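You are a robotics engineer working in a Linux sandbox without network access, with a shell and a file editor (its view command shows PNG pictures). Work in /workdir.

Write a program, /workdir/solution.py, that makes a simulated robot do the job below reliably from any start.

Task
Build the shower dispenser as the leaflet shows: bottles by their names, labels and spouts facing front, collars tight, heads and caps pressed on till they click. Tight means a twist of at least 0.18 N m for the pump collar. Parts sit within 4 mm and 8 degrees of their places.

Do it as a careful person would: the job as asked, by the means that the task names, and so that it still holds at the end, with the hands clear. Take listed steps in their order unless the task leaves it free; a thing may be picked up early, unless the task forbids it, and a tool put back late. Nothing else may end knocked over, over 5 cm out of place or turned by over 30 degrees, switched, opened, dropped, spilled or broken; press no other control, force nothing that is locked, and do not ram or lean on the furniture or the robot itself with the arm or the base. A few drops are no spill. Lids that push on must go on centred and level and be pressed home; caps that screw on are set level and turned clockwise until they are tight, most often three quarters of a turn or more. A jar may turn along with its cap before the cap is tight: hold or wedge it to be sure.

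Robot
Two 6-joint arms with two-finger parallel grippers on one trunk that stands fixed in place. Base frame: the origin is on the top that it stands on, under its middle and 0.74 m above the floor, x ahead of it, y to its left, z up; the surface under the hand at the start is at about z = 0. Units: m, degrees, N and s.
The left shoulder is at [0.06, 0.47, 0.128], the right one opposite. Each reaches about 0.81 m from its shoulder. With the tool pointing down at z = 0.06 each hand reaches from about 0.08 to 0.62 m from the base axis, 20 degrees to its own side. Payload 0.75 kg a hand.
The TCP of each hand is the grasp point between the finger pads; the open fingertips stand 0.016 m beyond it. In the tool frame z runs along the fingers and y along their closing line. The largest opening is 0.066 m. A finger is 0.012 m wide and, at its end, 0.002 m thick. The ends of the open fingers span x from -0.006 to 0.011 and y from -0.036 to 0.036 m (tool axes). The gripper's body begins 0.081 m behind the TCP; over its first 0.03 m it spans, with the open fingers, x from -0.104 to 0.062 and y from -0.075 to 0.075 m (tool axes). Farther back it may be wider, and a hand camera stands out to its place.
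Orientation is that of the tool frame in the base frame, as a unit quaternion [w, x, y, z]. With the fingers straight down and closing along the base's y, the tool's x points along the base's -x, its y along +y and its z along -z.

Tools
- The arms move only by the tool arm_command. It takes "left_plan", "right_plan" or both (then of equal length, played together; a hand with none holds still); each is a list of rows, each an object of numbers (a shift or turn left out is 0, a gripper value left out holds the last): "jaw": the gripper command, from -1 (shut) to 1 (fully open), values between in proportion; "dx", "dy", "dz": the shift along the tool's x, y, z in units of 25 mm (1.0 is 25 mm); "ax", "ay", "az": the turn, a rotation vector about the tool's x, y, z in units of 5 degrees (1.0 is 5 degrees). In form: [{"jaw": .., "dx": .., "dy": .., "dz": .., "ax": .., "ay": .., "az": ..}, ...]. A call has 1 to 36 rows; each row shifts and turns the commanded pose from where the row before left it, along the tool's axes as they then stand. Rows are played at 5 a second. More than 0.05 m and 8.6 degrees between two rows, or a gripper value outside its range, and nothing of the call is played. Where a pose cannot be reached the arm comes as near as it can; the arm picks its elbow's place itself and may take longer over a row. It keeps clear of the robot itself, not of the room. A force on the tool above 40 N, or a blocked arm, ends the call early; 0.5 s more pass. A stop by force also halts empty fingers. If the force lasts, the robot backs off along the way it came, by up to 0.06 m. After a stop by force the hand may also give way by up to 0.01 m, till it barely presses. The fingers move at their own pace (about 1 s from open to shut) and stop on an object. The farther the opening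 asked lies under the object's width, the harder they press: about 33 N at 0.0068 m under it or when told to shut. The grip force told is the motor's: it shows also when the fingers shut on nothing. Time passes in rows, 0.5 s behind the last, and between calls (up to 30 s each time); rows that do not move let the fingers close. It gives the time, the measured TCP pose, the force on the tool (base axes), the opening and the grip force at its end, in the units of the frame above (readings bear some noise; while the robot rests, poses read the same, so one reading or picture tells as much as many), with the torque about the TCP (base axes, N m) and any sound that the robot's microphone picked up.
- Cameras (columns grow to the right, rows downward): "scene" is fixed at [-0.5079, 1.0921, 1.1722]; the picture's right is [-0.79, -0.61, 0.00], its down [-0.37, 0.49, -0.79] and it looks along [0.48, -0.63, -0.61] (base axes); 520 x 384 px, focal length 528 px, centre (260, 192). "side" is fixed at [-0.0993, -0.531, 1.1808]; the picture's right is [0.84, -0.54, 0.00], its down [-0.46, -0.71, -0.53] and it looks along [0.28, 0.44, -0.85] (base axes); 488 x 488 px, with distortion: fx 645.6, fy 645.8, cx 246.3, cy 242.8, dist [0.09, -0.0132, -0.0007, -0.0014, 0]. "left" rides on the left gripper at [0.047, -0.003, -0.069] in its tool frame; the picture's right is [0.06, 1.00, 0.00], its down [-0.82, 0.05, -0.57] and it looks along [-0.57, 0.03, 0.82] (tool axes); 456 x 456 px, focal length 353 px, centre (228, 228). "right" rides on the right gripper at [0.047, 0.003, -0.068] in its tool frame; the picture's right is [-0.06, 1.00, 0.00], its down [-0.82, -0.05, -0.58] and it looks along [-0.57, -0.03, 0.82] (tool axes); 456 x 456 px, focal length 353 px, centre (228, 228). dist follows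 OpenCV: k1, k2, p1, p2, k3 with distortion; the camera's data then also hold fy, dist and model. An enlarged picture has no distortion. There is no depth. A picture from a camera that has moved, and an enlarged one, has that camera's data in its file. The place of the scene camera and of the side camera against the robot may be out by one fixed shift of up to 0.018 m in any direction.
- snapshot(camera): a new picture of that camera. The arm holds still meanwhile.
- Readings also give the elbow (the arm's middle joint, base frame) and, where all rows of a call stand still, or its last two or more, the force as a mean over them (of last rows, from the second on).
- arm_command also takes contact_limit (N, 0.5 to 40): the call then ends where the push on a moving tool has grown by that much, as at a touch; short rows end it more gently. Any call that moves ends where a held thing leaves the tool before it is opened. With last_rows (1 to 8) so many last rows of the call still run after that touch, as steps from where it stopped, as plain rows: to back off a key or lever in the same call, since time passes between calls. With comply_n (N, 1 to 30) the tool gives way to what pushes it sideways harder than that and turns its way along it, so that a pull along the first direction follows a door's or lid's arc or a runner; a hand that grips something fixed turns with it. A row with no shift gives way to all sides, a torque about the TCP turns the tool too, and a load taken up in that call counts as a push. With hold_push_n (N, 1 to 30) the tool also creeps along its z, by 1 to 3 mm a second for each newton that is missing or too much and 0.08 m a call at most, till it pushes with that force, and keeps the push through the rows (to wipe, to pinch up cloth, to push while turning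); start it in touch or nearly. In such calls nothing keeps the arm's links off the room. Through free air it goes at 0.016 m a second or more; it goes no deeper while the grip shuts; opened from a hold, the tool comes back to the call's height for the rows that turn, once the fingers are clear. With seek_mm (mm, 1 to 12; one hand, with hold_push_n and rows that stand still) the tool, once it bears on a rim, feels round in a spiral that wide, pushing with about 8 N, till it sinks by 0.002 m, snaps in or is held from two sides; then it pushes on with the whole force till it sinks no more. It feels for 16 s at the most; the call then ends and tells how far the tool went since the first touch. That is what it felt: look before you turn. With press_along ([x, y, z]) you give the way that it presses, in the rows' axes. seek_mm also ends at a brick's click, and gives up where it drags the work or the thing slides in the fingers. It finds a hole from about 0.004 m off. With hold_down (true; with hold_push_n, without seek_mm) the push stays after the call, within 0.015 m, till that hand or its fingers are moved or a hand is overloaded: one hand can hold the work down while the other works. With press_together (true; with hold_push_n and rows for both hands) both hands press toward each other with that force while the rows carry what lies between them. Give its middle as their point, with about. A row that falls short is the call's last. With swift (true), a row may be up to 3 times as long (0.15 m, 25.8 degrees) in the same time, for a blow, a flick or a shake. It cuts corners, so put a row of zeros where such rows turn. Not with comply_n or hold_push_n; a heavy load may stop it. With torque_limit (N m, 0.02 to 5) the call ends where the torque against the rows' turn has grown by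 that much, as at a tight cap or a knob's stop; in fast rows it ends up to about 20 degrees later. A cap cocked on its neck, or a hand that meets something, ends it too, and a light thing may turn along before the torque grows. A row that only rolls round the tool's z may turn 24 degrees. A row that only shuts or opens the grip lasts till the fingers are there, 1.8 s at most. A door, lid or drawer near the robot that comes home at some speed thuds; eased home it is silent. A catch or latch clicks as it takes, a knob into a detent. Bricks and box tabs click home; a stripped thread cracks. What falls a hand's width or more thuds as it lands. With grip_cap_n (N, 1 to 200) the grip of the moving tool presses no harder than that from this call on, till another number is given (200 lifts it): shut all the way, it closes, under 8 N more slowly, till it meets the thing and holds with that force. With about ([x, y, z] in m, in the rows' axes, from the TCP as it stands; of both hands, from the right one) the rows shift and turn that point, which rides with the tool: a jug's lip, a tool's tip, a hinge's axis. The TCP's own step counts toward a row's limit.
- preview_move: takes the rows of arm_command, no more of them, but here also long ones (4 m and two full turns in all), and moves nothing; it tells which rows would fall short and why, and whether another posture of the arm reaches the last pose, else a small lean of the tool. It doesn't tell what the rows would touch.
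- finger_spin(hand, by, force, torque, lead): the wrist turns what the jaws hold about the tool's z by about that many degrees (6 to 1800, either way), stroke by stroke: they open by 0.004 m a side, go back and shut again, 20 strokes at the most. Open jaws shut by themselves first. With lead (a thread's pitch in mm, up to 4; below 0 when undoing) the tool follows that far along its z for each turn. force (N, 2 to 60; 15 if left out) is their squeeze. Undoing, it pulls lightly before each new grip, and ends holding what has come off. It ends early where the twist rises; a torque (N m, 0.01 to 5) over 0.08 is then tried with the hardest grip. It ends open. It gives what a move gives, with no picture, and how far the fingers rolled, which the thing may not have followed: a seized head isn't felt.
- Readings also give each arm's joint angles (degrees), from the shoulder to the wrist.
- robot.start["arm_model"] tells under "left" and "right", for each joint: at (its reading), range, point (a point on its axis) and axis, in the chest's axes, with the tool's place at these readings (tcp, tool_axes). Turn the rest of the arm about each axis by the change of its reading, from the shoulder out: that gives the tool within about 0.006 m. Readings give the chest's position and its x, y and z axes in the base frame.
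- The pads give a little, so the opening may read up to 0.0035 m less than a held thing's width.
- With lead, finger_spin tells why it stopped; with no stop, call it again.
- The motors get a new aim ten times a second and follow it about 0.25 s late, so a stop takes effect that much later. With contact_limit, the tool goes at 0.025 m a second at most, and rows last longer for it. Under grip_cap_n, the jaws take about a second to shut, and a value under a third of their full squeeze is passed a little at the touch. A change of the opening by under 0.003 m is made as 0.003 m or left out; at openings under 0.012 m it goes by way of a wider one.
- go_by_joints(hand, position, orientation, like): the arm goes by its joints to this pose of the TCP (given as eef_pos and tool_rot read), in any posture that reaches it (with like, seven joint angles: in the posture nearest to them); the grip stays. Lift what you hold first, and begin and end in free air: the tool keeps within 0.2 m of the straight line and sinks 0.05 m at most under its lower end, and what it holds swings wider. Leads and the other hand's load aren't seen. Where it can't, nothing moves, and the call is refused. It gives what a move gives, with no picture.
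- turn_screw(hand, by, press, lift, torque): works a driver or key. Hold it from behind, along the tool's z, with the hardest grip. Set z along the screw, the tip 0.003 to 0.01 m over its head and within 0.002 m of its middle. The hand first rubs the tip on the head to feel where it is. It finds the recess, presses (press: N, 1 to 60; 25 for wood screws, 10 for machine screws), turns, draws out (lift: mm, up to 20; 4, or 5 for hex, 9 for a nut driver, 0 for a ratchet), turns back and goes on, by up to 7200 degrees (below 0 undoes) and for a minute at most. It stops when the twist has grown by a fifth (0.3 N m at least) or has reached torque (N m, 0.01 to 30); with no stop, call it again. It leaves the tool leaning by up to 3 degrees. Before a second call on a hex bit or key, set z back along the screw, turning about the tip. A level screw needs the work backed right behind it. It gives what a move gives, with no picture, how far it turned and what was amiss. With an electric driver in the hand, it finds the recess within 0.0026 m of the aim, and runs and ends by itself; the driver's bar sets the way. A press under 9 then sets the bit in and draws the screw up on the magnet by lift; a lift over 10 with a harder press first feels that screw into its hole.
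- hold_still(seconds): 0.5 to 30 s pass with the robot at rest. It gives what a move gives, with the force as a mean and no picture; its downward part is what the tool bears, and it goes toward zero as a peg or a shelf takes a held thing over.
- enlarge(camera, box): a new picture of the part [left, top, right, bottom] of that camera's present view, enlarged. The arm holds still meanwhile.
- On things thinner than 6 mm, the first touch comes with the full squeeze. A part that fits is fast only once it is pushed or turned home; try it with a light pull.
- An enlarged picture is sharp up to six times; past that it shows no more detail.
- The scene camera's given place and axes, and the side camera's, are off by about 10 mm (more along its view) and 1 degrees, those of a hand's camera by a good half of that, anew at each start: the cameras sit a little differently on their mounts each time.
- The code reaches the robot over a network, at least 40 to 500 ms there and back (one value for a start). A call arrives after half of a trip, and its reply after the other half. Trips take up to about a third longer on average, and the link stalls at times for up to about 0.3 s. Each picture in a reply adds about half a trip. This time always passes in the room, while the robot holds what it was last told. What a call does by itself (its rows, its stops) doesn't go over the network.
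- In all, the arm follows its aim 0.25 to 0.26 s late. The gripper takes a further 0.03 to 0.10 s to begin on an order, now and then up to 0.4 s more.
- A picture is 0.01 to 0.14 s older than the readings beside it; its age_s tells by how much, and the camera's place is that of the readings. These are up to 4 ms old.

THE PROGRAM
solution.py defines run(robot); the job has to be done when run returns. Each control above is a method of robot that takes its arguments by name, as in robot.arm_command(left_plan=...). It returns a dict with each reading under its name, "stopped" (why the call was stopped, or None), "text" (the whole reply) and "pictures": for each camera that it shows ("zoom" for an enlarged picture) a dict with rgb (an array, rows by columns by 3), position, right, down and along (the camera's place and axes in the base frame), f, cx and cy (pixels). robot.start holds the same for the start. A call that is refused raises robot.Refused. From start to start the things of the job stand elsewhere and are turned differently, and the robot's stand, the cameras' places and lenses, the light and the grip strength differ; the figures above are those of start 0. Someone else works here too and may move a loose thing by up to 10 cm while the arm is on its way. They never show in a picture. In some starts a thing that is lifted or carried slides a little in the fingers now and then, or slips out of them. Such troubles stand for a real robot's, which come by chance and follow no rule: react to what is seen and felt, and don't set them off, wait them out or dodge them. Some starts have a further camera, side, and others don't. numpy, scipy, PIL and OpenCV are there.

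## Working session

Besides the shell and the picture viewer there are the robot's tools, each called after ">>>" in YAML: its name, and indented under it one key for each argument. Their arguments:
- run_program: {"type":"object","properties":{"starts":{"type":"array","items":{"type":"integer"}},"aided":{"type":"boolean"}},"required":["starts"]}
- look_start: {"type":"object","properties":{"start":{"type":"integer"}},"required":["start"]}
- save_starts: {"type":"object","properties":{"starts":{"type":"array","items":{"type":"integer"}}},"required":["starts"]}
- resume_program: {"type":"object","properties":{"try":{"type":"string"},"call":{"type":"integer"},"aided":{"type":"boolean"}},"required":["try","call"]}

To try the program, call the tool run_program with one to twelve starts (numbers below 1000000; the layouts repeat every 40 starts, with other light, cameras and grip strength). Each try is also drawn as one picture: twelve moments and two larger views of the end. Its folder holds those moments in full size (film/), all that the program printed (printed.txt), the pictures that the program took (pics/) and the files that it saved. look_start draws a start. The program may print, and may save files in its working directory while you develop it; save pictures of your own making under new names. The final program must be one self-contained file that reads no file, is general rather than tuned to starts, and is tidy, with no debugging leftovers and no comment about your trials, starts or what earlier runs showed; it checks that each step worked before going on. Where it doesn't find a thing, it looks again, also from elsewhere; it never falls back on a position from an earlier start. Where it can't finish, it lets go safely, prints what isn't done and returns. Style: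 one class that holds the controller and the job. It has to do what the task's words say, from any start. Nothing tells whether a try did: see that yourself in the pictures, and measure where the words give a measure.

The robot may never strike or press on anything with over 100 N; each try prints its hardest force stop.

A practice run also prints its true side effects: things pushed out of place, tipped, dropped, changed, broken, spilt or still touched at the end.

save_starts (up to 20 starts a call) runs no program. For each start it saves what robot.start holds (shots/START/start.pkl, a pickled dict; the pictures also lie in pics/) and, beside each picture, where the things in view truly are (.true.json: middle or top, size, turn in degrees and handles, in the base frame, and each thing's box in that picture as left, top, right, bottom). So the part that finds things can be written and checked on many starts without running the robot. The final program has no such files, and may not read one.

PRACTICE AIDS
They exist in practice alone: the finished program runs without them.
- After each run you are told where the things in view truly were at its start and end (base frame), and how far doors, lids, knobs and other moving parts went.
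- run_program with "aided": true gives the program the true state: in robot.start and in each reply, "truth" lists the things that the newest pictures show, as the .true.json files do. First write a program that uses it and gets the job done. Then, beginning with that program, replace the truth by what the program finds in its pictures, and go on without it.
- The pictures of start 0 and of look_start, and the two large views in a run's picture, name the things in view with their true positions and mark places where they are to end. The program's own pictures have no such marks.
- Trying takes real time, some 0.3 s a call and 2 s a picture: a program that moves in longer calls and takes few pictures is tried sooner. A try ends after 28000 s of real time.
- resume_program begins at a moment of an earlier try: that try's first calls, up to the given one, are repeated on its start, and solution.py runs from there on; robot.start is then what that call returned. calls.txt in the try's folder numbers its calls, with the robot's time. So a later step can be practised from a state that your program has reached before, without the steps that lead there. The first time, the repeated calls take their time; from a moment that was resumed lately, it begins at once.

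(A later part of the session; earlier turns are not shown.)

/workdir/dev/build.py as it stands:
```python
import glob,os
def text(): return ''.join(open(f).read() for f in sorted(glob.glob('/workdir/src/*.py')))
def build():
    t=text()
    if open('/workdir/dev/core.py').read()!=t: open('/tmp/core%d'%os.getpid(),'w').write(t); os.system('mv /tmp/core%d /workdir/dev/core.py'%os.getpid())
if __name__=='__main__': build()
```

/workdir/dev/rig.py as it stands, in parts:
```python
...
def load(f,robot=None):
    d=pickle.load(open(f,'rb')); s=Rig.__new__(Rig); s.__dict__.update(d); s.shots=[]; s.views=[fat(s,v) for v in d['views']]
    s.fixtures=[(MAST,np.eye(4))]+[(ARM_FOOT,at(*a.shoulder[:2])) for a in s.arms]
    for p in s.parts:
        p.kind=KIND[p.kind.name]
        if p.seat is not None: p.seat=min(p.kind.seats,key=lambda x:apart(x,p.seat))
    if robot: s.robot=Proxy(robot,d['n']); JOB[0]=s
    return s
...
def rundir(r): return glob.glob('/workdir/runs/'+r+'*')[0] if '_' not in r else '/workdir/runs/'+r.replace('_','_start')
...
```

```bash
cd /workdir && cat dev/lq.py dev/sv.py; python3 dev/lq.py 034_4 l 912 940
```

```text
"""lq.py RUN arm a b : motion log"""
from rig import *
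for l in pickle.load(open(rundir(sys.argv[1])+'/log.pkl','rb')):
    if int(sys.argv[3])<=l['call']<=int(sys.argv[4]): a=l[{'l':'left','r':'right'}[sys.argv[2]]]; print(l['call'],'T',(a['T']*1e3).round(1),'q',a['q'].round().astype(int),'c-q',(a['c']-a['q']).round(1),'w',a['w'],'F',a['F'][:3])
"""sv.py RUN(e.g. 030_4) cols size call|a-b|-N ... : marked shots by call number"""
from rig import *
run=rundir(sys.argv[1]); j=load(run+'/end.ck'); D=pickle.load(open(run+'/shots.pkl','rb')); ims=[]; S=[]
for a in sys.argv[4:]:
    if a[0]=='-': S+=D[int(a):]
    else: r=[int(x) for x in a.split('-')]; S+=[d for d in D if r[0]<=d['n']<=r[-1]]
for d in S:
    v=fat(j,d); z=int(sys.argv[3])/v.rgb.shape[0]; im=draw(v,None,None,z,gamma=.8)
    for k,(form,rel) in enumerate(d.get('marks',[])):
        if not os.environ.get('RAW'): draw(v,form,v.pose@rel,z,im,[(0,255,0),(255,0,255),(0,255,255)][k%3])
    cv2.putText(im,'#%d'%d['n'],(4,14),0,.5,(0,0,255),1); ims.append(im)
sheet(ims,int(sys.argv[2]))
912 T [247.5  28.  142.9] q [ -67   25   70    1   83 -155] c-q [-0.2 -0.1  0.4 -0.2 -1.   0.1] w 0.0408 F [0.2, -0.1, 1.4]
913 T [247.4  28.  142.7] q [ -67   25   71    1   83 -155] c-q [-0.2 -0.1  0.3 -0.2 -0.9 -0.1] w 0.0316 F [-1.2, 0.9, 2.2]
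914 T [247.4  28.  142.7] q [ -67   25   71    1   83 -153] c-q [-0.2 -0.   0.3 -0.2 -0.9  0.2] w 0.0316 F [-0.5, -1.6, 4.7]
915 T [247.1  28.  141.9] q [-67  25  71   1  83 -81] c-q [-0.2 -0.1  0.3 -0.1 -0.9  0.2] w 0.0316 F [0.4, 1.4, 1.4]
916 T [246.6  27.7 141.3] q [-67  26  71   1  83  -9] c-q [-0.1 -0.1  0.3  0.  -0.9  0.3] w 0.0316 F [-2.2, 4.6, 0.3]
917 T [246.5  28.  140.8] q [-67  26  71   1  83  63] c-q [-0.1 -0.1  0.4  0.  -1.2  0.4] w 0.0316 F [-3.0, 6.9, 0.0]
918 T [250.   26.9 141.3] q [-67  26  70   1  83 134] c-q [-0.4 -0.2  0.7 -0.2 -0.8  0.8] w 0.0267 F [3.9, -4.8, 3.3]
919 T [250.   26.8 141.3] q [-67  26  70   1  83 134] c-q [-0.3 -0.2  0.8 -0.3 -0.9  0.7] w 0.0262 F [3.8, -3.7, 0.5]
920 T [249.9  26.4 141.3] q [-67  26  71   1  83 136] c-q [-0.4 -0.1  0.6 -0.2 -0.6  0.9] w 0.0262 F [4.6, -9.4, 2.1]
921 T [249.9  26.9 141.4] q [-67  26  70   1  83 139] c-q [-0.3 -0.1  0.7 -0.3 -0.8  0.3] w 0.0186 F [2.4, -0.5, -1.3]
922 T [251.4  27.8 141.5] q [-67  26  70   1  83 139] c-q [-0.5 -0.2  0.8 -0.4 -1.1  1.7] w 0.0 F [0.2, 1.0, -0.1]
923 T [251.4  27.7 141.6] q [-67  26  70   1  83 141] c-q [ 0.  -0.   0.   0.  -0.   0.7] w 0.0 F [0.0, 0.1, 0.7]
924 T [251.4  27.7 141.6] q [-67  26  70   1  83 143] c-q [-0.   0.   0.   0.   0.   0.6] w 0.0 F [0.4, 0.1, 0.1]
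925 T [251.5  27.7 141.6] q [-67  26  70   1  83 145] c-q [ 0.   0.1 -0.1 -0.   0.1  0.6] w 0.0 F [1.7, -3.2, 1.2]
926 T [251.6  27.4 141.6] q [-67  26  70   1  83 147] c-q [-0.   0.1 -0.1  0.1  0.3  0.5] w 0.0 F [3.2, -6.3, 2.6]
927 T [251.7  27.3 141.6] q [-67  26  70   1  83 149] c-q [-0.   0.1 -0.1  0.1  0.3  0.6] w 0.0 F [2.7, -5.5, 2.3]
928 T [252.1  26.7 141. ] q [-67  26  71   1  82 151] c-q [-0.   0.1 -0.2 -0.   0.7  0.6] w 0.0 F [3.3, -8.4, 5.2]
929 T [251.8  27.4 141.6] q [-67  26  70   1  83 153] c-q [-0.1  0.1 -0.1  0.1  0.3  0.4] w 0.0 F [0.2, -3.1, 0.0]
930 T [252.   27.2 141.7] q [-67  26  70   1  83 155] c-q [-0.   0.1 -0.  -0.   0.3  0.5] w 0.0 F [2.1, -4.8, 1.1]
931 T [252.1  27.1 141.8] q [-67  26  70   1  83 157] c-q [-0.   0.1 -0.1 -0.1  0.4  0.7] w 0.0 F [0.7, -1.7, -0.9]
932 T [252.4  24.7 141.2] q [-67  26  71   1  82 157] c-q [-0.1 -0.1  0.3 -0.2 -0.2 -0.1] w 0.0 F [2.9, -6.3, 3.7]
933 T [251.9  24.4 141.1] q [-67  26  71   1  82 157] c-q [-0.1 -0.1  0.2  0.1 -0.1  0. ] w 0.041 F [1.6, -3.2, 0.9]
934 T [251.2  21.5 158. ] q [-67  25  69   1  83 156] c-q [ 0.  -1.3 -0.3 -0.1  0.2  0.5] w 0.041 F [0.0, 0.6, -3.6]
935 T [251.2  21.4 158.4] q [-67  25  69   1  83 156] c-q [ 0.  -1.2 -0.3 -0.2  0.2  0.5] w 0.041 F [0.7, 0.0, -3.2]
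936 T [236.8  22.6 162.3] q [-68  24  69   0  85 -63] c-q [  0.9   1.4   0.1   0.9  -0.1 -91.7] w 0.0394 F [-9.9, 9.6, 8.8]
937 T [238.4  22.  160.5] q [ -68   25   68    0   85 -155] c-q [ 0.9  1.   0.4  0.6 -0.1  0.2] w 0.0405 F [-5.5, 4.9, 0.8]
939 T [232.3  20.  160.9] q [ -69   25   68    0   85 -155] c-q [ 1.4  1.   0.4  1.1 -0.2  0.1] w 0.0475 F [-5.6, 5.5, -3.2]
940 T [237.2  22.1 198.6] q [ -68   25   61    0   93 -155] c-q [ 0.2  0.6  0.1 -0.1 -0.1  0.4] w 0.0483 F [-3.8, 9.2, -3.6]
```

```bash
cd /workdir && for s in 0 1 3 5 6 7 9 10; do echo "== $s"; grep -E "stroke|INSTALL pump collar" runs/034_start$s/log.txt | awk '/INSTALL/{n=0;next}{n++; if($NF=="True"|| NF>9) {$2=n; print}}' | cut -c1-200; done; grep -h "stroke" runs/034_start*/log.txt | awk 'NF==9{print $(NF-1)}' | sort | uniq -c | tr '\n' ' '
```

```text
== 0
#595 4 -153:0.06 -81:0.01 -9:0.05 63:0.05 71:-0.00 72:0.02 74:0.19 75:0.36 w0.0304 True
#719 4 -153:0.03 -81:0.08 -9:0.05 63:0.08 75:-0.02 77:0.02 78:0.34 w0.0304 True
#829 4 -153:0.05 -81:0.06 -9:0.09 62:0.16 64:0.26 66:0.30 68:0.34 w0.0304 True
== 1
#638 4 -153:0.09 -81:0.06 -9:0.02 63:0.04 85:0.00 86:0.04 87:0.25 89:0.34 w0.0306 True
#741 4 -153:0.07 -81:0.03 -9:0.05 62:0.11 101:-0.09 101:0.26 103:0.37 w0.0294 True
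#824 2 -154:0.07 -82:0.00 -9:0.12 -7:0.05 -5:0.08 -3:0.05 -1:0.05 1:0.06 3:0.08 5:0.06 7:0.05 9:0.04 11:0.06 13:0.02 15:0.04 w0.0304 False
#868 5 -153:0.03 -100:-0.04 -99:0.04 -98:0.25 -97:0.37 w0.0306 True
== 3
#809 1 -153:0.03 -81:-0.01 -9:0.09 -7:0.02 -5:0.08 -3:0.08 -1:0.12 1:0.04 3:0.07 5:0.05 7:0.04 9:0.07 11:0.03 13:0.07 15:0.03 w0.0311 False
#870 5 -154:0.05 -99:-0.01 -98:0.05 -96:0.13 -95:0.36 w0.0305 True
#989 4 -153:0.06 -81:0.06 -9:0.06 63:0.06 80:-0.02 81:0.21 82:0.31 84:0.32 86:0.44 w0.0305 True
#1097 4 -153:0.01 -81:0.05 -9:0.05 63:0.08 80:-0.04 81:0.11 82:0.30 85:0.35 w0.0305 True
== 5
#667 4 -153:0.06 -81:0.05 -9:0.04 63:0.02 98:-0.04 99:0.15 101:0.36 w0.0304 True
#803 4 -153:0.06 -81:0.06 -9:0.06 62:0.10 131:-0.05 131:0.17 134:0.16 136:0.01 138:0.02 140:0.00 142:0.05 144:0.04 146:0.07 148:0.08 150:0.05 152:0.06 154:0.03 w0.0000 False
#820 5 -153:0.05 -95:-0.01 -93:0.07 -92:0.27 -91:0.33 w0.0304 True
#946 5 -153:0.04 -81:0.04 -15:0.00 -14:0.09 -13:0.07 -11:0.09 -9:0.14 -7:0.23 -5:0.26 -3:0.29 -2:0.33 w0.0300 True
== 6
#728 6 -153:0.05 -123:-0.03 -122:0.02 -120:0.22 -119:0.35 w0.0304 True
#850 4 -154:0.06 -81:0.08 -10:0.04 62:0.10 69:-0.05 70:-0.04 72:0.15 73:0.37 w0.0304 True
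#976 4 -154:0.09 -81:0.07 -9:0.07 63:0.05 78:-0.01 79:0.04 80:0.14 82:0.32 84:0.36 w0.0304 True
== 7
#610 4 -153:0.05 -81:0.05 -9:0.06 63:0.07 78:-0.01 79:0.09 81:0.30 82:0.35 w0.0304 True
#719 4 -153:0.03 -81:0.06 -9:0.01 63:0.04 97:-0.03 98:0.05 99:0.22 101:0.37 w0.0304 True
#823 4 -153:0.04 -81:0.00 -9:0.06 63:0.08 116:-0.05 117:0.26 119:0.36 w0.0294 True
== 9
#756 5 -153:0.04 -119:-0.02 -117:-0.01 -115:0.05 -113:0.02 -111:0.02 -109:0.02 -107:0.03 -105:0.01 -103:0.02 -101:0.03 -99:0.02 -97:0.05 -95:0.04 w0.0000 False
#772 6 -153:0.03 -123:0.02 -121:-0.19 -120:0.05 -118:0.19 -116:0.29 w0.0210 True
#890 4 -153:0.02 -81:0.07 -9:0.04 63:0.10 124:-0.08 125:0.11 126:0.18 128:0.31 129:0.32 w0.0288 True
#1008 4 -153:0.02 -82:0.05 -9:0.06 63:0.02 97:-0.01 98:0.04 100:0.26 101:0.28 103:0.29 106:0.05 108:0.15 110:0.11 112:0.14 114:0.10 116:0.20 117:0.24 119:0.28 w0.0294 False
#1023 5 -153:0.09 -141:-0.01 -139:0.09 -139:0.29 -137:0.36 w0.0305 True
== 10
#672 4 -153:0.06 -81:0.00 -9:0.01 55:-0.02 56:0.08 57:0.31 w0.0308 True
#776 4 -153:0.07 -81:0.05 -9:0.05 62:0.02 63:0.30 65:0.32 w0.0306 True
#882 4 -154:0.07 -81:0.05 -9:0.03 63:0.13 77:-0.04 78:0.14 79:0.32 81:0.31 83:0.31 85:0.37 w0.0306 True
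      1 w0.0168       1 w0.0172       1 w0.0216       2 w0.0304       2 w0.0305       3 w0.0306      10 w0.0307      18 w0.0308       1 w0.0309       8 w0.0310       6 w0.0311       2 w0.0312       4 w0.0313       6 w0.0314      10 w0.0315      14 w0.0316      11 w0.0317       1 w0.0320 
```

```bash
cd /workdir && python3 dev/lq.py 034_2 l 699 709; python3 dev/lq.py 034_8 l 591 597; python3 dev/sv.py 034_8 4 400 589 604 630 657
```

```text
699 T [298.5 122.7 144.7] q [ -55   13   90   -2   76 -155] c-q [ 0.1  0.3  0.7 -0.1 -1.4  0.1] w 0.0316 F [1.3, -1.8, 6.6]
700 T [298.5 122.7 144.7] q [ -55   12   90   -2   76 -153] c-q [ 0.1  0.4  0.6 -0.1 -1.3  0.3] w 0.0316 F [0.9, -1.5, 6.7]
701 T [298.5 122.8 144.3] q [-55  13  90  -2  76 -81] c-q [ 0.   0.3  0.7 -0.  -1.5  0.2] w 0.0316 F [0.3, -0.7, 1.2]
702 T [298.3 122.9 143.7] q [-55  12  90  -2  75  -9] c-q [-0.   0.4  0.6  0.1 -1.4  0.1] w 0.0316 F [-0.9, 0.8, 1.8]
703 T [298.6 122.9 143.3] q [-55  13  90  -2  75  62] c-q [ 0.   0.4  0.7 -0.1 -1.5  0.8] w 0.0316 F [-0.7, 0.3, 1.4]
704 T [303.9 123.1 143.4] q [-55  13  90  -2  75 134] c-q [-0.4  0.3  1.  -0.5 -1.   1. ] w 0.0264 F [6.6, -5.9, 1.8]
705 T [303.8 123.1 143.4] q [-55  13  90  -2  75 135] c-q [-0.4  0.3  0.9 -0.4 -0.9  0.5] w 0.026 F [4.6, -1.7, -0.2]
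706 T [303.9 122.9 143.5] q [-55  13  90  -2  75 136] c-q [-0.4  0.3  0.9 -0.5 -0.9  1.3] w 0.0258 F [8.6, -6.5, 2.6]
707 T [304.2 124.1 143.7] q [-55  13  90  -2  75 139] c-q [-0.5  0.2  1.1 -0.6 -1.3  0.3] w 0.0 F [1.2, 0.2, -0.3]
708 T [304.3 124.1 143.8] q [-55  13  90  -1  75 140] c-q [ 0.   0.  -0.  -0.1  0.1  0.5] w 0.0 F [-0.3, 1.4, -1.1]
709 T [304.4 124.1 143.8] q [-55  13  90  -2  75 143] c-q [-0.1  0.1 -0.1  0.1  0.1  0.1] w 0.0 F [0.6, 2.0, -0.2]
591 T [300.6 122.8 142.1] q [ -54   14   88   -3   81 -155] c-q [ 0.1  0.3  0.6  0.  -1.3  0.1] w 0.0317 F [0.9, -2.1, 6.7]
592 T [300.6 122.8 142.1] q [ -54   14   88   -2   81 -153] c-q [ 0.1  0.2  0.6  0.  -1.4  0.6] w 0.0317 F [0.6, -2.4, 5.4]
593 T [301.1 123.  141.5] q [-54  14  88  -2  81 -81] c-q [ 0.   0.3  0.6 -0.  -1.2  0.5] w 0.0317 F [-2.5, 3.3, 0.4]
594 T [300.9 123.7 141. ] q [-53  14  88  -2  81  -9] c-q [-0.   0.3  0.6 -0.  -1.4  0.5] w 0.0317 F [0.1, -0.4, 2.5]
595 T [301.4 124.1 140.6] q [-54  14  88  -2  81  63] c-q [ 0.   0.2  0.7 -0.2 -1.7  0.8] w 0.0313 F [0.1, 0.4, 0.7]
596 T [308.  124.1 142. ] q [-53  14  87  -2  80 135] c-q [-0.5  0.2  1.2 -0.7 -1.1  0.7] w 0.0216 F [8.5, -6.0, 3.0]
597 T [311.7 125.3 143. ] q [-53  14  87  -1  80 134] c-q [-0.2  0.3  0.8 -0.4 -1.2  0.4] w 0.0036 F [1.8, -0.1, -0.7]
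```

View /workdir/view/a.png

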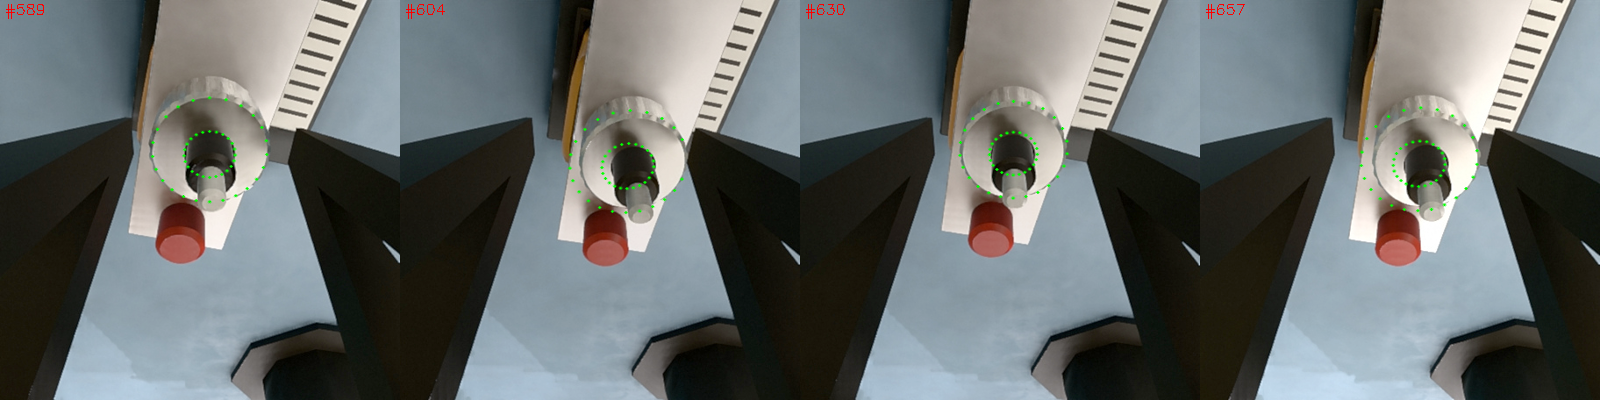

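```bash
cd /workdir && awk -F'[# ]' '$2>=100 && $2<=210' runs/034_start10/log.txt | cut -c1-130; python3 dev/sv.py 034_10 4 456 158-163 172-173 197-208; sed -n 1,219p src/30_vision.py
```

```text
#101    lower [-0.1  0.3 11.3] -> [-0.  -0.8 -0.4 -0.1 -0.1 -0.2] 
#106    sight_dispenser fit [-0.4 -0.   0.  -0.   0.   0. ] q0.89 n173 
#106    sits refit [ 0.1 -0.2  0.8  0.5 -0.1 -0.3] q0.97 n118 
#106 INSTALL shower gel bottle -0.07 t232
#108  plan left 180 40 2.30 [-36  18 106 -44  30  69] 
#111    still_there examine [-1.9 -0.5  1.5  0.   0.2  0.8] q0.61 n130 c0.98
#113    still_there examine [-0.2 -0.6 -0.3 -0.   0.2  0.4] q0.65 n132 c0.98
#118    grip [-0.3 -0.5 -0.8 -0.6 -3.9 -0.1] q0.65 w0.0451 SLID
#122    grip [-0.9  0.2  1.3  0.4  2.5 -0.1] q0.64 w0.0451 
#124    sight_dispenser fit [-0.1 -0.1  0.1 -0.  -0.  -0. ] q0.82 n39 
#127    grip [ 0.5 -0.2  0.   0.9  0.6  0.8] q0.71 w0.0451 
#139    lower [ 1.1 -0.1 16.8] -> [ 0.6 -0.2  0.1 -0.3 -0.1  0.1] 
#144    sight_dispenser fit [-0.   0.1  0.3  0.  -0.   0. ] q0.78 n64 
#144    sits refit [ 0.8  0.4 -0.4  1.1  0.1 -0.5] q0.69 n130 
#144 INSTALL conditioner bottle 0.00 t302
#146  plan left 180 20 0.59 [-32  28  82  22  68 -84] 
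#149    still_there examine [-0.6  0.5  0.3 -0.1  0.   0.8] q0.69 n138 c0.99
#151    still_there examine [-0.  -0.2 -0.4 -0.1 -0.  -0.3] q0.72 n137 c0.98
#156    grip [ 0.1  0.2  0.4 -0.1  0.2 -0.1] q0.75 w0.0451 
#160    grip [-0.1 -0.4 -0.2 -0.1  0.1 -0.3] q0.74 w0.0451 
#162    sight_dispenser fit [ 0.1 -1.  -0.3  0.1 -0.  -0.2] q0.86 n175 
#165    grip [ 0.1 -0.4  0.1 -0.2  0.  -0.1] q0.85 w0.0451 
#171    lower [-0.5  0.2 17.4] -> [ 0.5 -0.1 11.3 -0.3 -0.1  0.1] BLOCKED
#173    grip [-0.   0.3 -0.3  0.   0.  -0. ] q0.83 w0.0451 
#179    lower [ 0.4  0.2 17.6] -> [ 0.2 -0.3 11.  -0.3 -0.1  0.1] BLOCKED
#181    grip [ 0.  -0.1 -0.   0.1  0.6  0. ] q0.82 w0.0451 
#188    lower [-0.1  0.3 19. ] -> [ 0.9 -0.4 11.9 -0.3  0.1  0.3] BLOCKED
#190    grip [ 0.3 -0.   0.2  0.   0.1  0. ] q0.83 w0.0451 
#196    lower [ 0.2  0.3 18. ] -> [ 0.4  0.5 10.6 -0.2 -0.1  0. ] BLOCKED
#198    grip [-0.2  0.2  0.   0.   0.1  0.1] q0.81 w0.0451 

# ------------------------------------------------------------------ vision

TABLE_COLOUR = np.array([125, 155, 178], np.float32)


def camera_frame(picture):
    u, _, v = np.linalg.svd(np.c_[picture["right"], picture["down"], picture["along"]])
    return frame(u @ v, picture["position"])


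def make_view(arm, picture, opening):
    """A hand camera's picture, with the motor angles and finger opening that go with it."""
    smooth = cv2.GaussianBlur(np.asarray(picture["rgb"], np.float32), (0, 0), 0.7)
    q = backward(at(*-arm.shoulder) @ camera_frame(picture) @ inverse(arm.mount))
    return place_view(Record(arm=arm, q=q, opening=opening, rgb=smooth, tone=np.log(smooth + 40),
                             f=picture["f"], centre=np.array([picture["cx"], picture["cy"]]) - 0.5,
                             colours=None))


def place_view(view):
    """Bring the view's pose, and the part of it that the fingers leave free, up to date."""
    mount = camera_mount(view.arm)
    view.pose = tool_pose(view.arm, view.q) @ mount
    view.free = np.ones(view.rgb.shape[:2], np.uint8)
    for side in (1, -1):
        tip, root = finger_corners(view.opening, side)
        corners = pixels(view, apply(inverse(mount), np.vstack([tip, tip + 1.3 * (root - tip)])))
        cv2.fillConvexPoly(view.free, cv2.convexHull(corners.round().astype(np.int32)), 0)
    view.free = cv2.erode(view.free, np.ones((9, 9), np.uint8), borderValue=0)
    return view


def pixels(view, points):
    """Picture coordinates of points given in the camera's frame."""
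    return points[..., :2] / np.maximum(points[..., 2:], 1e-3) * view.f + view.centre


def sample(image, where, method=cv2.INTER_LINEAR):
    where = where.astype(np.float32)
    return cv2.remap(image, where[..., 0], where[..., 1], method)


def visible_edges(view, form, pose, others=()):
    """Edge points of a shape that the view shows, with their pixels, normals and signs."""
    relative = inverse(view.pose) @ pose
    eye = inverse(relative)[:3, 3]
    edges = outline(form, eye)
    points = edges[:, :3]
    where = pixels(view, apply(relative, points))
    tangent = pixels(view, apply(relative, points + 1e-4 * edges[:, 3:6])) - where
    normal = tangent[:, ::-1] * [1, -1] / (norm(tangent, axis=1, keepdims=True) + 1e-12)
    keep = (sample(view.free, where[None], cv2.INTER_NEAREST)[0] > 0)
    keep &= ~hidden(form, eye, points, -0.0001)
    for other, place in others:
        into = inverse(place) @ pose
        keep &= ~hidden(other, apply(into, eye), apply(into, points), 0.0005)
    return Record(index=np.flatnonzero(keep), points=points[keep], where=where[keep],
                  normal=normal[keep], sign=edges[keep, 6])


def nearest_edges(view, edges, reach):
    """For each edge point, how far along its normal the picture has an edge, and how clear a one."""
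    steps = np.arange(-reach - 1, reach + 1.01, 0.5)
    across = edges.where[:, None] + edges.normal[:, None] * steps[:, None]
    along = edges.normal[:, None, ::-1] * [1, -1]
    profile = sum(sample(view.tone, across + k * along, cv2.INTER_CUBIC) for k in (-1.5, 0, 1.5)) / 3
    change = profile[:, 2:] - profile[:, :-2]
    inside = ((across > 3) & (across < np.array(view.free.shape[::-1]) - 4)).all(2)[:, 1:-1]
    strength = norm(change, axis=2) * (change.sum(2) * edges.sign[:, None] >= 0) * inside
    before, here, after = strength[:, :-2], strength[:, 1:-1], strength[:, 2:]
    score = (here >= before) * (here > after) * here * np.exp(-0.5 * (steps[2:-2] / reach) ** 2)
    best = np.arange(len(score)), score.argmax(1)
    shift = 0.25 * (before - after)[best] / np.minimum((before - 2 * here + after)[best], -1e-6)
    found = score[best] > 0
    return (steps[2:-2][best[1]] + shift) * found, np.minimum(here[best] / 0.08, 1) * found


def fit(views, form, pose, spread, reaches=(6, 4, 3, 2, 2), others=(), prior=None):
    """Move a shape until its edges lie on those in the views.

    spread is how far it may leave its prior pose along (m) and about (degrees) its own axes.
    The result's quality is the share of its visible edge points that were found.
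    """
    prior = pose if prior is None else prior
    stiffness = np.diag(1 / (np.r_[spread[:3], np.radians(spread[3:])] + 1e-6) ** 2)
    result = Record(pose=pose, quality=0.0, count=0, information=np.zeros((6, 6)))
    for reach in reaches:
        rows = [np.zeros((0, 8))]
        for view in views:
            edges = visible_edges(view, form, pose, others)
            if len(edges.points):
                relative = inverse(view.pose) @ pose
                seen = apply(relative, edges.points)
                depth = -(edges.normal * seen[:, :2]).sum(1) / seen[:, 2]
                shift = np.c_[edges.normal, depth] * view.f / seen[:, 2:] @ relative[:3, :3]
                rows.append(np.column_stack([shift, np.cross(edges.points, shift),
                                             *nearest_edges(view, edges, reach)]))
        rows = np.vstack(rows)
        if len(rows) < 8:
            return result
        slope, gap, clear = rows[:, :6], rows[:, 6], rows[:, 7]
        away, step = untwist(inverse(prior) @ pose), np.zeros(6)
        for scale in (1, 0.6, 0.4, 0.3, 0.3):
            weighted = slope.T * clear / (1 + ((gap - slope @ step) / (scale * reach)) ** 2) ** 2
            step = solve(weighted @ slope + stiffness, weighted @ gap - stiffness @ away)
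        pose = pose @ twist(step)
        result = Record(pose=pose, quality=np.mean(clear * (abs(gap - slope @ step) < 0.4 * reach)),
                        count=len(rows), information=weighted @ slope)
    return result


def edge_maps(view):
    """How much of an edge the picture has at each pixel, for twelve directions."""
    gx = cv2.Sobel(view.tone, cv2.CV_32F, 1, 0, scale=1 / 8)
    gy = cv2.Sobel(view.tone, cv2.CV_32F, 0, 1, scale=1 / 8)
    xx, xy, yy = (gx * gx).sum(2), (gx * gy).sum(2), (gy * gy).sum(2)
    direction = 0.5 * np.arctan2(2 * xy, xx - yy)
    strength = (xx + yy) / (xx + yy + 0.06**2) * view.free
    return [cv2.GaussianBlur(strength * (np.cos(direction - k * np.pi / 12) ** 12 - 0.25), (0, 0), 1.5)
            for k in range(12)]


def peaks(score, window):
    """Rows and columns of a map's local maxima, the highest first."""
    places = np.argwhere(score >= cv2.dilate(score, np.ones((window, window), np.uint8)))
    return places[np.argsort(-score[tuple(places.T)])]


def slide(view, form, poses, axes, reach, others=()):
    """Shift each pose along two axes to where its edges match the view; the best come first."""
    maps, scored = np.array(edge_maps(view)), []
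    for pose in poses:
        edges = visible_edges(view, form, pose, others)
        if len(edges.points) >= 8:
            layers = (np.arctan2(*edges.normal.T[::-1]) * 12 / np.pi).round().astype(int) % 12
            seen = apply(inverse(view.pose) @ pose, edges.points).astype(np.float32)
            count = int(np.clip(1.4 * reach * view.f / np.median(seen[:, 2]), 3, 45))
            shifts = np.dstack(np.meshgrid(*[np.linspace(-reach, reach, count)] * 2)) @ axes
            where = pixels(view, seen + np.float32(shifts @ view.pose[:3, :3])[:, :, None])
            where = where.round().astype(int).clip(0, np.array(view.free.shape[::-1]) - 1)
            score = maps[layers, where[..., 1], where[..., 0]].sum(2)
            scored += [(score[i, j], at(*shifts[i, j]) @ pose) for i, j in peaks(score, 5)[:4]]
    return [pose for _, pose in sorted(scored, key=lambda item: -item[0])]


def best_fit(view, form, starts, prior, spread, others=()):
    depth = norm(apply(prior, form.bounds.mean(0)) - view.pose[:3, 3])
    fine = max(2, round(0.0008 * view.f / depth))
    fits = [fit([view], form, start, spread, (2 * fine, 2 * fine, fine + 1, fine, fine), others, prior)
            for start in [prior] + starts[:4]]
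    return max(fits, key=lambda found: (found.quality + 0.03 * (found is fits[0])) * found.count**0.5)


def refit(view, form, pose, spread, others=()):
    """Fit a shape that stands near a pose, from the best starts that spread allows."""
    step = math.degrees(0.003 / abs(form.bounds[:, :2]).max())
    turns, rises = int(2 * spread[5] / step), int(2.1 * spread[2] / 0.003)
    poses = [pose @ at(z=0.003 * i, yaw=step * k)
             for i in range(-rises, rises + 1) for k in range(-turns, turns + 1)]
    return best_fit(view, form, slide(view, form, poses, np.eye(3)[:2], 3 * spread[0], others),
                    pose, spread, others)


def table_colour(view):
    """The colour of the bare table in a view; it tells the view's light."""
    colours = view.rgb[::4, ::4][view.free[::4, ::4] > 0] + 1
    red, green, blue = colours.T
    bluish = colours[(blue > 1.1 * red) & (green > 1.04 * red) & (blue > 0.98 * green) & (green > 50)]
    return np.median(bluish, 0) if len(bluish) > 600 else TABLE_COLOUR


def sighting(q, view, found, slack=0.0003):
    """A fitted pose in the camera's frame, with its weight."""
    spread = 4 * inv(found.information + np.diag([1e2] * 3 + [1.0] * 3))
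    spread += np.diag(np.repeat([slack, 4 * slack], 3) ** 2)
    return q, inverse(view.pose) @ found.pose, np.linalg.cholesky(inv(spread)).T


def sight_fingers(arm, views):
    """Find the camera's place on the hand from the fingers, which stay sharp in the mean picture."""
    mean = np.mean([view.rgb for view in views], 0)
    view = Record(tone=np.log(mean + 200) * 3, free=np.pad(np.ones_like(views[0].free)[8:, 8:], 4),
                  f=views[0].f, centre=views[0].centre, pose=arm.mount)
    form = finger_shape(views[0].opening)
    found = max((fit([view], form, at(*arm.mount[:3, 2] * farther), (0.01,) * 3 + (0.3,) * 3,
                     (50, 30, 15, 8, 4, 3), prior=np.eye(4))
                 for farther in np.arange(-0.03, 0.031, 0.01)), key=lambda f: f.quality * f.count)
    return sighting(None, view, found, 0.0005)


def sight_base(view, guess, rough):
    """Fit the base freely in one view."""
    starts = [guess]
    if rough:
        toward = (guess[:3, 3] - view.pose[:3, 3]) / norm(guess[:3, 3] - view.pose[:3, 3])
        starts = slide(view, BASE, [at(*toward * nearer) @ guess @ turn(2, yaw)
                                    for yaw in np.arange(-6, 7, 2)
                                    for nearer in np.arange(-0.03, 0.031, 0.01)],
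                       view.pose[:3, :2].T, 0.024)[:6]
    return max((fit([view], BASE, start, (0.03,) * 3 + (6,) * 3, (6, 6, 4, 4, 3, 2, 2))
                for start in starts or [guess]), key=lambda found: found.quality)


def spot_base(views):
    """Where the dark grey base is, roughly, and the view that shows it best."""
    xs, ys = np.arange(0.1, 0.45, 0.004), np.arange(-0.35, 0.35, 0.004)
    grid = np.stack([*np.meshgrid(xs, ys, indexing="ij"), np.full((len(xs), len(ys)), 0.02)], -1)
    best = []
    for view in views:
        tone = np.log((view.rgb + 5) / (table_colour(view) + 5))
        warmth = tone[..., 0] - tone[..., 2]
        grey = ((warmth > 0.17) & (warmth < 0.8) & (tone[..., 1] < -0.3)).astype(np.float32)
        above = sample((grey - 0.5) * view.free, pixels(view, apply(inverse(view.pose), grid)))
        score = cv2.blur(above, (62, 29)) - 0.78 * cv2.blur(above, (72, 39))
        x, y, _ = grid[np.unravel_index(score.argmax(), score.shape)]
        best.append((score.max(), at(x + 0.02, y), view))
    return max(best, key=lambda item: item[0])[1:]
```

View /workdir/view/a.png

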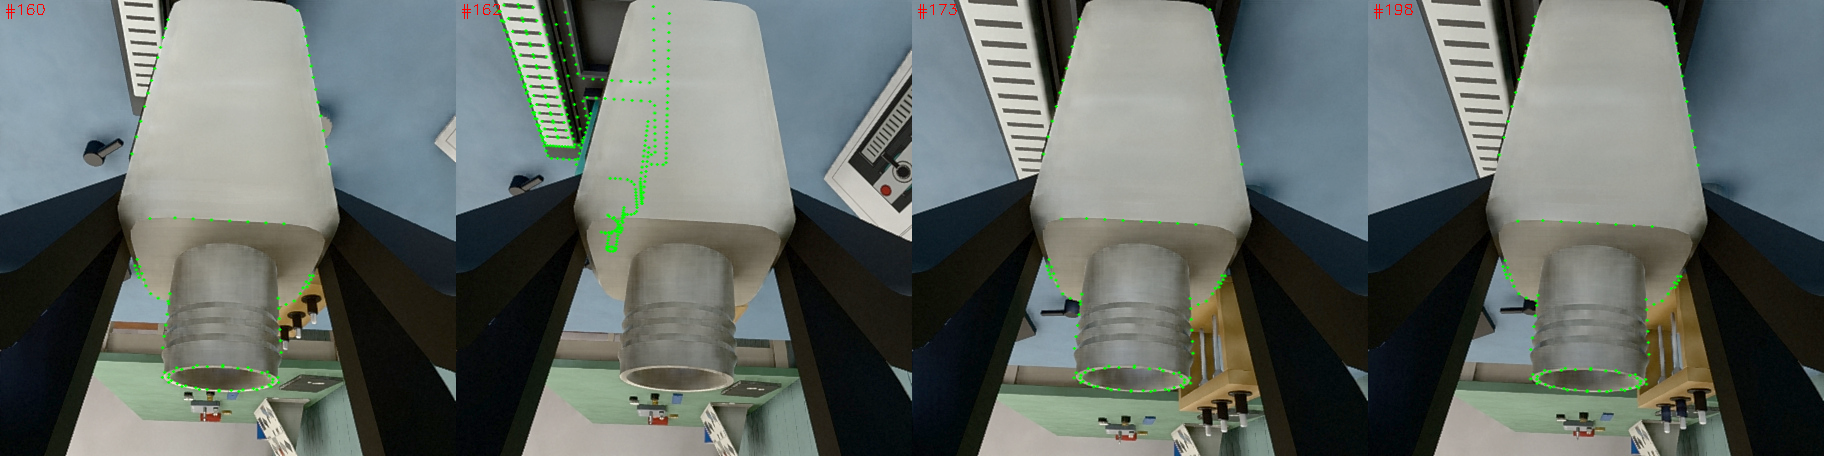

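```bash
cd /workdir && cat > dev/t1.py <<'E'
from rig import *
D=pickle.load(open(rundir('034_10')+'/shots.pkl','rb'))
for d in D:
    if d['n'] in (173,): print(d['truth'])
E
cd dev && python3 t1.py; cat mf.py; cd ..; for r in 032 034; do for s in 0 1 2 3 4 5 6 7 8 9 10 11; do awk -v s=$r.$s '/INSTALL/{b=($0~/bottle/); if(b) printf "\n%s %s ", s,$3} b&&/ plan /{printf "[%s %s %s] ",$3,$4,$5} b&&/lower/{printf "%s ", ($NF=="BLOCKED")?"X":"ok"}' runs/${r}_start$s/log.txt; done; done | paste - - - | cut -c1-220
```

```text
[{'name': 'lock bar', 'centre': [0.313, 0.382, 0.004], 'size': [0.248, 0.04, 0.008], 'yaw': -94.0, 'tilt': 0, 'foot_top_z': [0.0, 0.008]}, {'name': 'drip grid', 'centre': [0.244, -0.051, 0.029], 'size': [0.19, 0.026, 0.014], 'yaw': 90.0, 'tilt': 0, 'foot_top_z': [0.022, 0.036]}, {'name': 'shampoo dispenser bottle', 'centre': [0.423, 0.269, 0.056], 'size': [0.046, 0.046, 0.112], 'yaw': -52.0, 'tilt': 0, 'foot_top_z': [0.0, 0.112]}, {'name': 'soap pump', 'centre': [0.411, -0.345, 0.074], 'size': [0.023, 0.023, 0.126], 'yaw': -97.0, 'tilt': 0, 'foot_top_z': [0.011, 0.137]}, {'name': 'conditioner dispenser bottle', 'centre': [0.301, -0.051, 0.105], 'size': [0.046, 0.046, 0.112], 'yaw': -90.0, 'tilt': 0, 'foot_top_z': [0.049, 0.161]}, {'name': 'soap pump', 'centre': [0.405, -0.395, 0.074], 'size': [0.023, 0.023, 0.126], 'yaw': -97.0, 'tilt': 0, 'foot_top_z': [0.011, 0.137]}, {'name': 'shower gel dispenser bottle', 'centre': [0.301, -0.122, 0.078], 'size': [0.046, 0.046, 0.112], 'yaw': -90.0, 'tilt': 0, 'foot_top_z': [0.022, 0.134]}, {'name': 'soap pump', 'centre': [0.399, -0.444, 0.074], 'size': [0.023, 0.023, 0.126], 'yaw': -97.0, 'tilt': 0, 'foot_top_z': [0.011, 0.137]}, {'name': 'pump collar', 'centre': [0.384, -0.184, 0.008], 'size': [0.032, 0.032, 0.016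], 'yaw': -57.0, 'tilt': 0, 'foot_top_z': [0.0, 0.016]}, {'name': 'pump head', 'centre': [0.336, -0.251, 0.009], 'size': [0.021, 0.05, 0.018], 'yaw': -64.0, 'tilt': 0, 'foot_top_z': [0.0, 0.018]}, {'name': 'pump collar', 'centre': [0.414, -0.268, 0.008], 'size': [0.032, 0.032, 0.016], 'yaw': -62.0, 'tilt': 0, 'foot_top_z': [0.0, 0.016]}, {'name': 'pump head', 'centre': [0.184, -0.226, 0.009], 'size': [0.021, 0.05, 0.018], 'yaw': 127.0, 'tilt': 0, 'foot_top_z': [0.0, 0.018]}, {'name': 'pump collar', 'centre': [0.313, -0.379, 0.008], 'size': [0.032, 0.032, 0.016], 'yaw': -119.0, 'tilt': 0, 'foot_top_z': [0.0, 0.016]}, {'name': 'pump head', 'centre': [0.215, -0.403, 0.009], 'size': [0.021, 0.05, 0.018], 'yaw': -79.0, 'tilt': 0, 'foot_top_z': [0.0, 0.018]}, {'name': 'lock cap', 'centre': [0.11, -0.026, 0.008], 'size': [0.018, 0.018, 0.016], 'yaw': 152.0, 'tilt': 0, 'foot_top_z': [0.0, 0.016]}, {'name': 'lock cap', 'centre': [0.134, -0.072, 0.008], 'size': [0.018, 0.018, 0.016], 'yaw': -69.0, 'tilt': 0, 'foot_top_z': [0.0, 0.016]}]
"""joint shape fit: data(run list, old form) ; refine(fn, params, data)"""
from rig import *
def data(form,runs=('032',),who=('take examine','grip'),maxper=12):
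    out=[]
    for d0 in sorted(sum([glob.glob('/workdir/runs/%s_start*'%r) for r in runs],[])):
        j=load(d0+'/end.ck'); D=pickle.load(open(d0+'/shots.pkl','rb')); L={}
        for l in open(d0+'/log.txt'):
            if l[0]=='#': L.setdefault(int(l.split()[0][1:]),[]).append(l)
        k=0; last=''
        for d in D:
            txt=' '.join(L.get(d['n'],[])); m=[r for f,r in d.get('marks',[]) if np.allclose(f.bounds,form.bounds,atol=.0012)]
            if m and any(w in txt for w in who) and k<maxper and ('examine' in txt or 'examine' in last or 'grip' not in who):
                v=fat(j,d); v.tag=d0[-2:].strip('t')+'#%d'%d['n']; out.append(Record(v=v,pose=v.pose@m[-1],prior=v.pose@m[-1])); k+=1
            last=txt
    return out
def refine(fn,P,S,spread=(.002,.002,.0007,.4,.4,3),reaches=(5,4,3,3,2,2,2),sig=.001):
    names=list(P); x=np.array([P[n] for n in names],float); x0=x.copy()
    K=np.diag(1/np.r_[spread[:3],np.radians(spread[3:])]**2)
    for reach in reaches:
        form=fn(**dict(zip(names,x))); F=[fn(**dict(zip(names,x+1e-5*e))) for e in np.eye(len(x))]
        H=np.eye(len(x))/sig**2; g=-(x-x0)/sig**2; Q=[]
        for s in S:
            v=s.v; r=fit([v],form,s.pose,spread,(reach+2,reach,reach),prior=s.prior); s.pose=r.pose; Q.append(r.quality)
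            e=visible_edges(v,form,s.pose); rel=inverse(v.pose)@s.pose; eye=inverse(rel)[:3,3]
            if len(e.points)<8: continue
            gap,clear=nearest_edges(v,e,reach); w=clear/(1+(gap/(.35*reach))**2)**2
            Jp=np.array([((pixels(v,apply(rel,outline(f,eye)[e.index,:3]))-e.where)*e.normal).sum(1)/1e-5 for f in F]).T
            Jq=np.array([((pixels(v,apply(rel@twist(1e-5*u),e.points))-e.where)*e.normal).sum(1)/1e-5 for u in np.eye(6)]).T
            A=inv(Jq.T*w@Jq+K); B=Jp.T*w@Jq; b=Jq.T*w@gap-K@untwist(inverse(s.prior)@s.pose)
            H+=Jp.T*w@Jp-B@A@B.T; g+=Jp.T*w@gap-B@A@b
        x=x+1.3*solve(H,g); print('q %.3f'%np.mean(Q),end=' ')
    print('\n',{n:'%.2f±%.2f'%(a*1e3,b*1e3) for n,a,b in zip(names,x,np.sqrt(np.diag(inv(H))))})
    E=np.array([untwist(inverse(s.prior)@s.pose) for s in S]); print(' n',len(S),'dz %.2f sd %.2f'%(E[:,2].mean()*1e3,E[:,2].std()*1e3),'tilt sd',(E[:,3:5].std(0)*57.3).round(2))
    return fn(**dict(zip(names,x)))
def upright(S,z):
    for s in S: s.prior=at(*apply(s.pose,(0,0,.05))[:2]*0+s.pose[:2,3],z,bearing(s.pose[:,0]))
    return S
def crops(S,form,size=400,cols=4,pad=12,gamma=.8):
    ims=[]
    for s in S:
        e=visible_edges(s.v,form,s.pose).where; c=(e.min(0)+e.max(0))/2; r=np.ptp(e,axis=0).max()/2+pad; z=size/(2*r)
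        M=np.array([[z,0,size/2-z*c[0]],[0,z,size/2-z*c[1]]]); im=cv2.warpAffine((255*(s.v.pic['rgb'][...,::-1]/255.)**gamma).astype(np.uint8),M,(size,size),flags=cv2.INTER_CUBIC)
        for p in e: cv2.circle(im,tuple(np.round((M[:,:2]@p+M[:,2])*16).astype(int).tolist()),18,(255,0,255),-1,cv2.LINE_AA,4)
        cv2.putText(im,s.v.tag,(4,14),0,.5,(0,0,255),1); ims.append(im)
    sheet(ims,cols)
	032.0 shower [left 180 10] ok 	032.0 conditioner [left 180 0] ok 
032.0 shampoo [left 180 0] ok 	032.1 shower [left 0 0] ok [left 0 0] ok [left 0 0] ok [left 0 0] ok [left 0 0] ok [left 0 0] ok [left 0 0] ok [left 0 0] ok [left 0 0] ok [left 0 0] ok [left 0 0] ok [left 0 0] ok [left 0 
032.2 conditioner [left 180 0] ok 	032.2 shampoo [left 180 0] X X X X ok 	032.4 shower [left 180 0] ok 
032.4 conditioner [left 180 0] ok 	032.4 shampoo [left 180 0] ok 	032.5 shower [left 180 20] ok 
032.5 conditioner [left 0 0] ok 	032.5 shampoo [left 180 0] ok 	032.6 shower [left 0 0] 
032.8 shower [left 0 -10] X X ok 	032.8 conditioner [left 180 0] ok 	032.8 shampoo [left 180 0] ok 
032.9 shower [left 0 -20] ok 	032.9 conditioner [left 180 10] ok 	032.9 shampoo [left 180 0] ok 
032.11 shower [right 0 0] ok 	032.11 conditioner [left 180 30] ok 	032.11 shampoo [left 180 0] ok 
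034.0 shower [left 180 10] ok 	034.0 conditioner [left 180 0] ok 	034.0 shampoo [left 180 0] ok 
034.1 shower [right 0 30] ok 	034.1 conditioner [left 180 30] ok 	034.1 shampoo [left 180 10] X ok 
034.2 shower [left 180 10] X ok 	034.2 conditioner [left 180 0] ok 	034.2 shampoo [left 180 0] ok 
034.2 conditioner [left 0 -20] X X X ok 	034.3 shower [left 0 -30] [left 0 -20] X X X X X X ok [left 0 -20] X X X X X X ok [left 180 30] ok 	034.3 conditioner [left 180 10] ok 
034.3 shampoo [left 180 0] ok 	034.4 shower [left 180 0] ok 	034.4 conditioner [left 180 0] X ok 
034.4 shampoo [left 180 0] ok 	034.5 shower [left 180 20] ok 	034.5 conditioner [left 0 0] ok 
034.5 shampoo [left 180 0] ok 	034.6 shower [left 0 0] ok [right 0 0] ok 	034.6 conditioner [left 180 20] ok 
034.6 shampoo [left 180 10] ok 	034.7 shower [right 180 10] ok 	034.7 conditioner [left 0 -20] ok 
034.7 shampoo [left 180 10] ok 	034.8 shower [left 180 20] ok 	034.8 conditioner [left 180 0] ok 
034.8 shampoo [left 180 0] ok 	034.9 shower [left 0 -20] X X X X X X ok [left 0 -20] ok 	034.9 conditioner [left 180 10] ok 
034.9 shampoo [left 180 0] ok 	034.10 shower [left 180 40] ok 	034.10 conditioner [left 180 20] X X X X ok 
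034.10 shampoo [left 180 10] ok 	034.11 shower [right 0 0] ok 	034.11 conditioner [left 180 10] ok 
034.11 shampoo [left 180 0] ok 		
```

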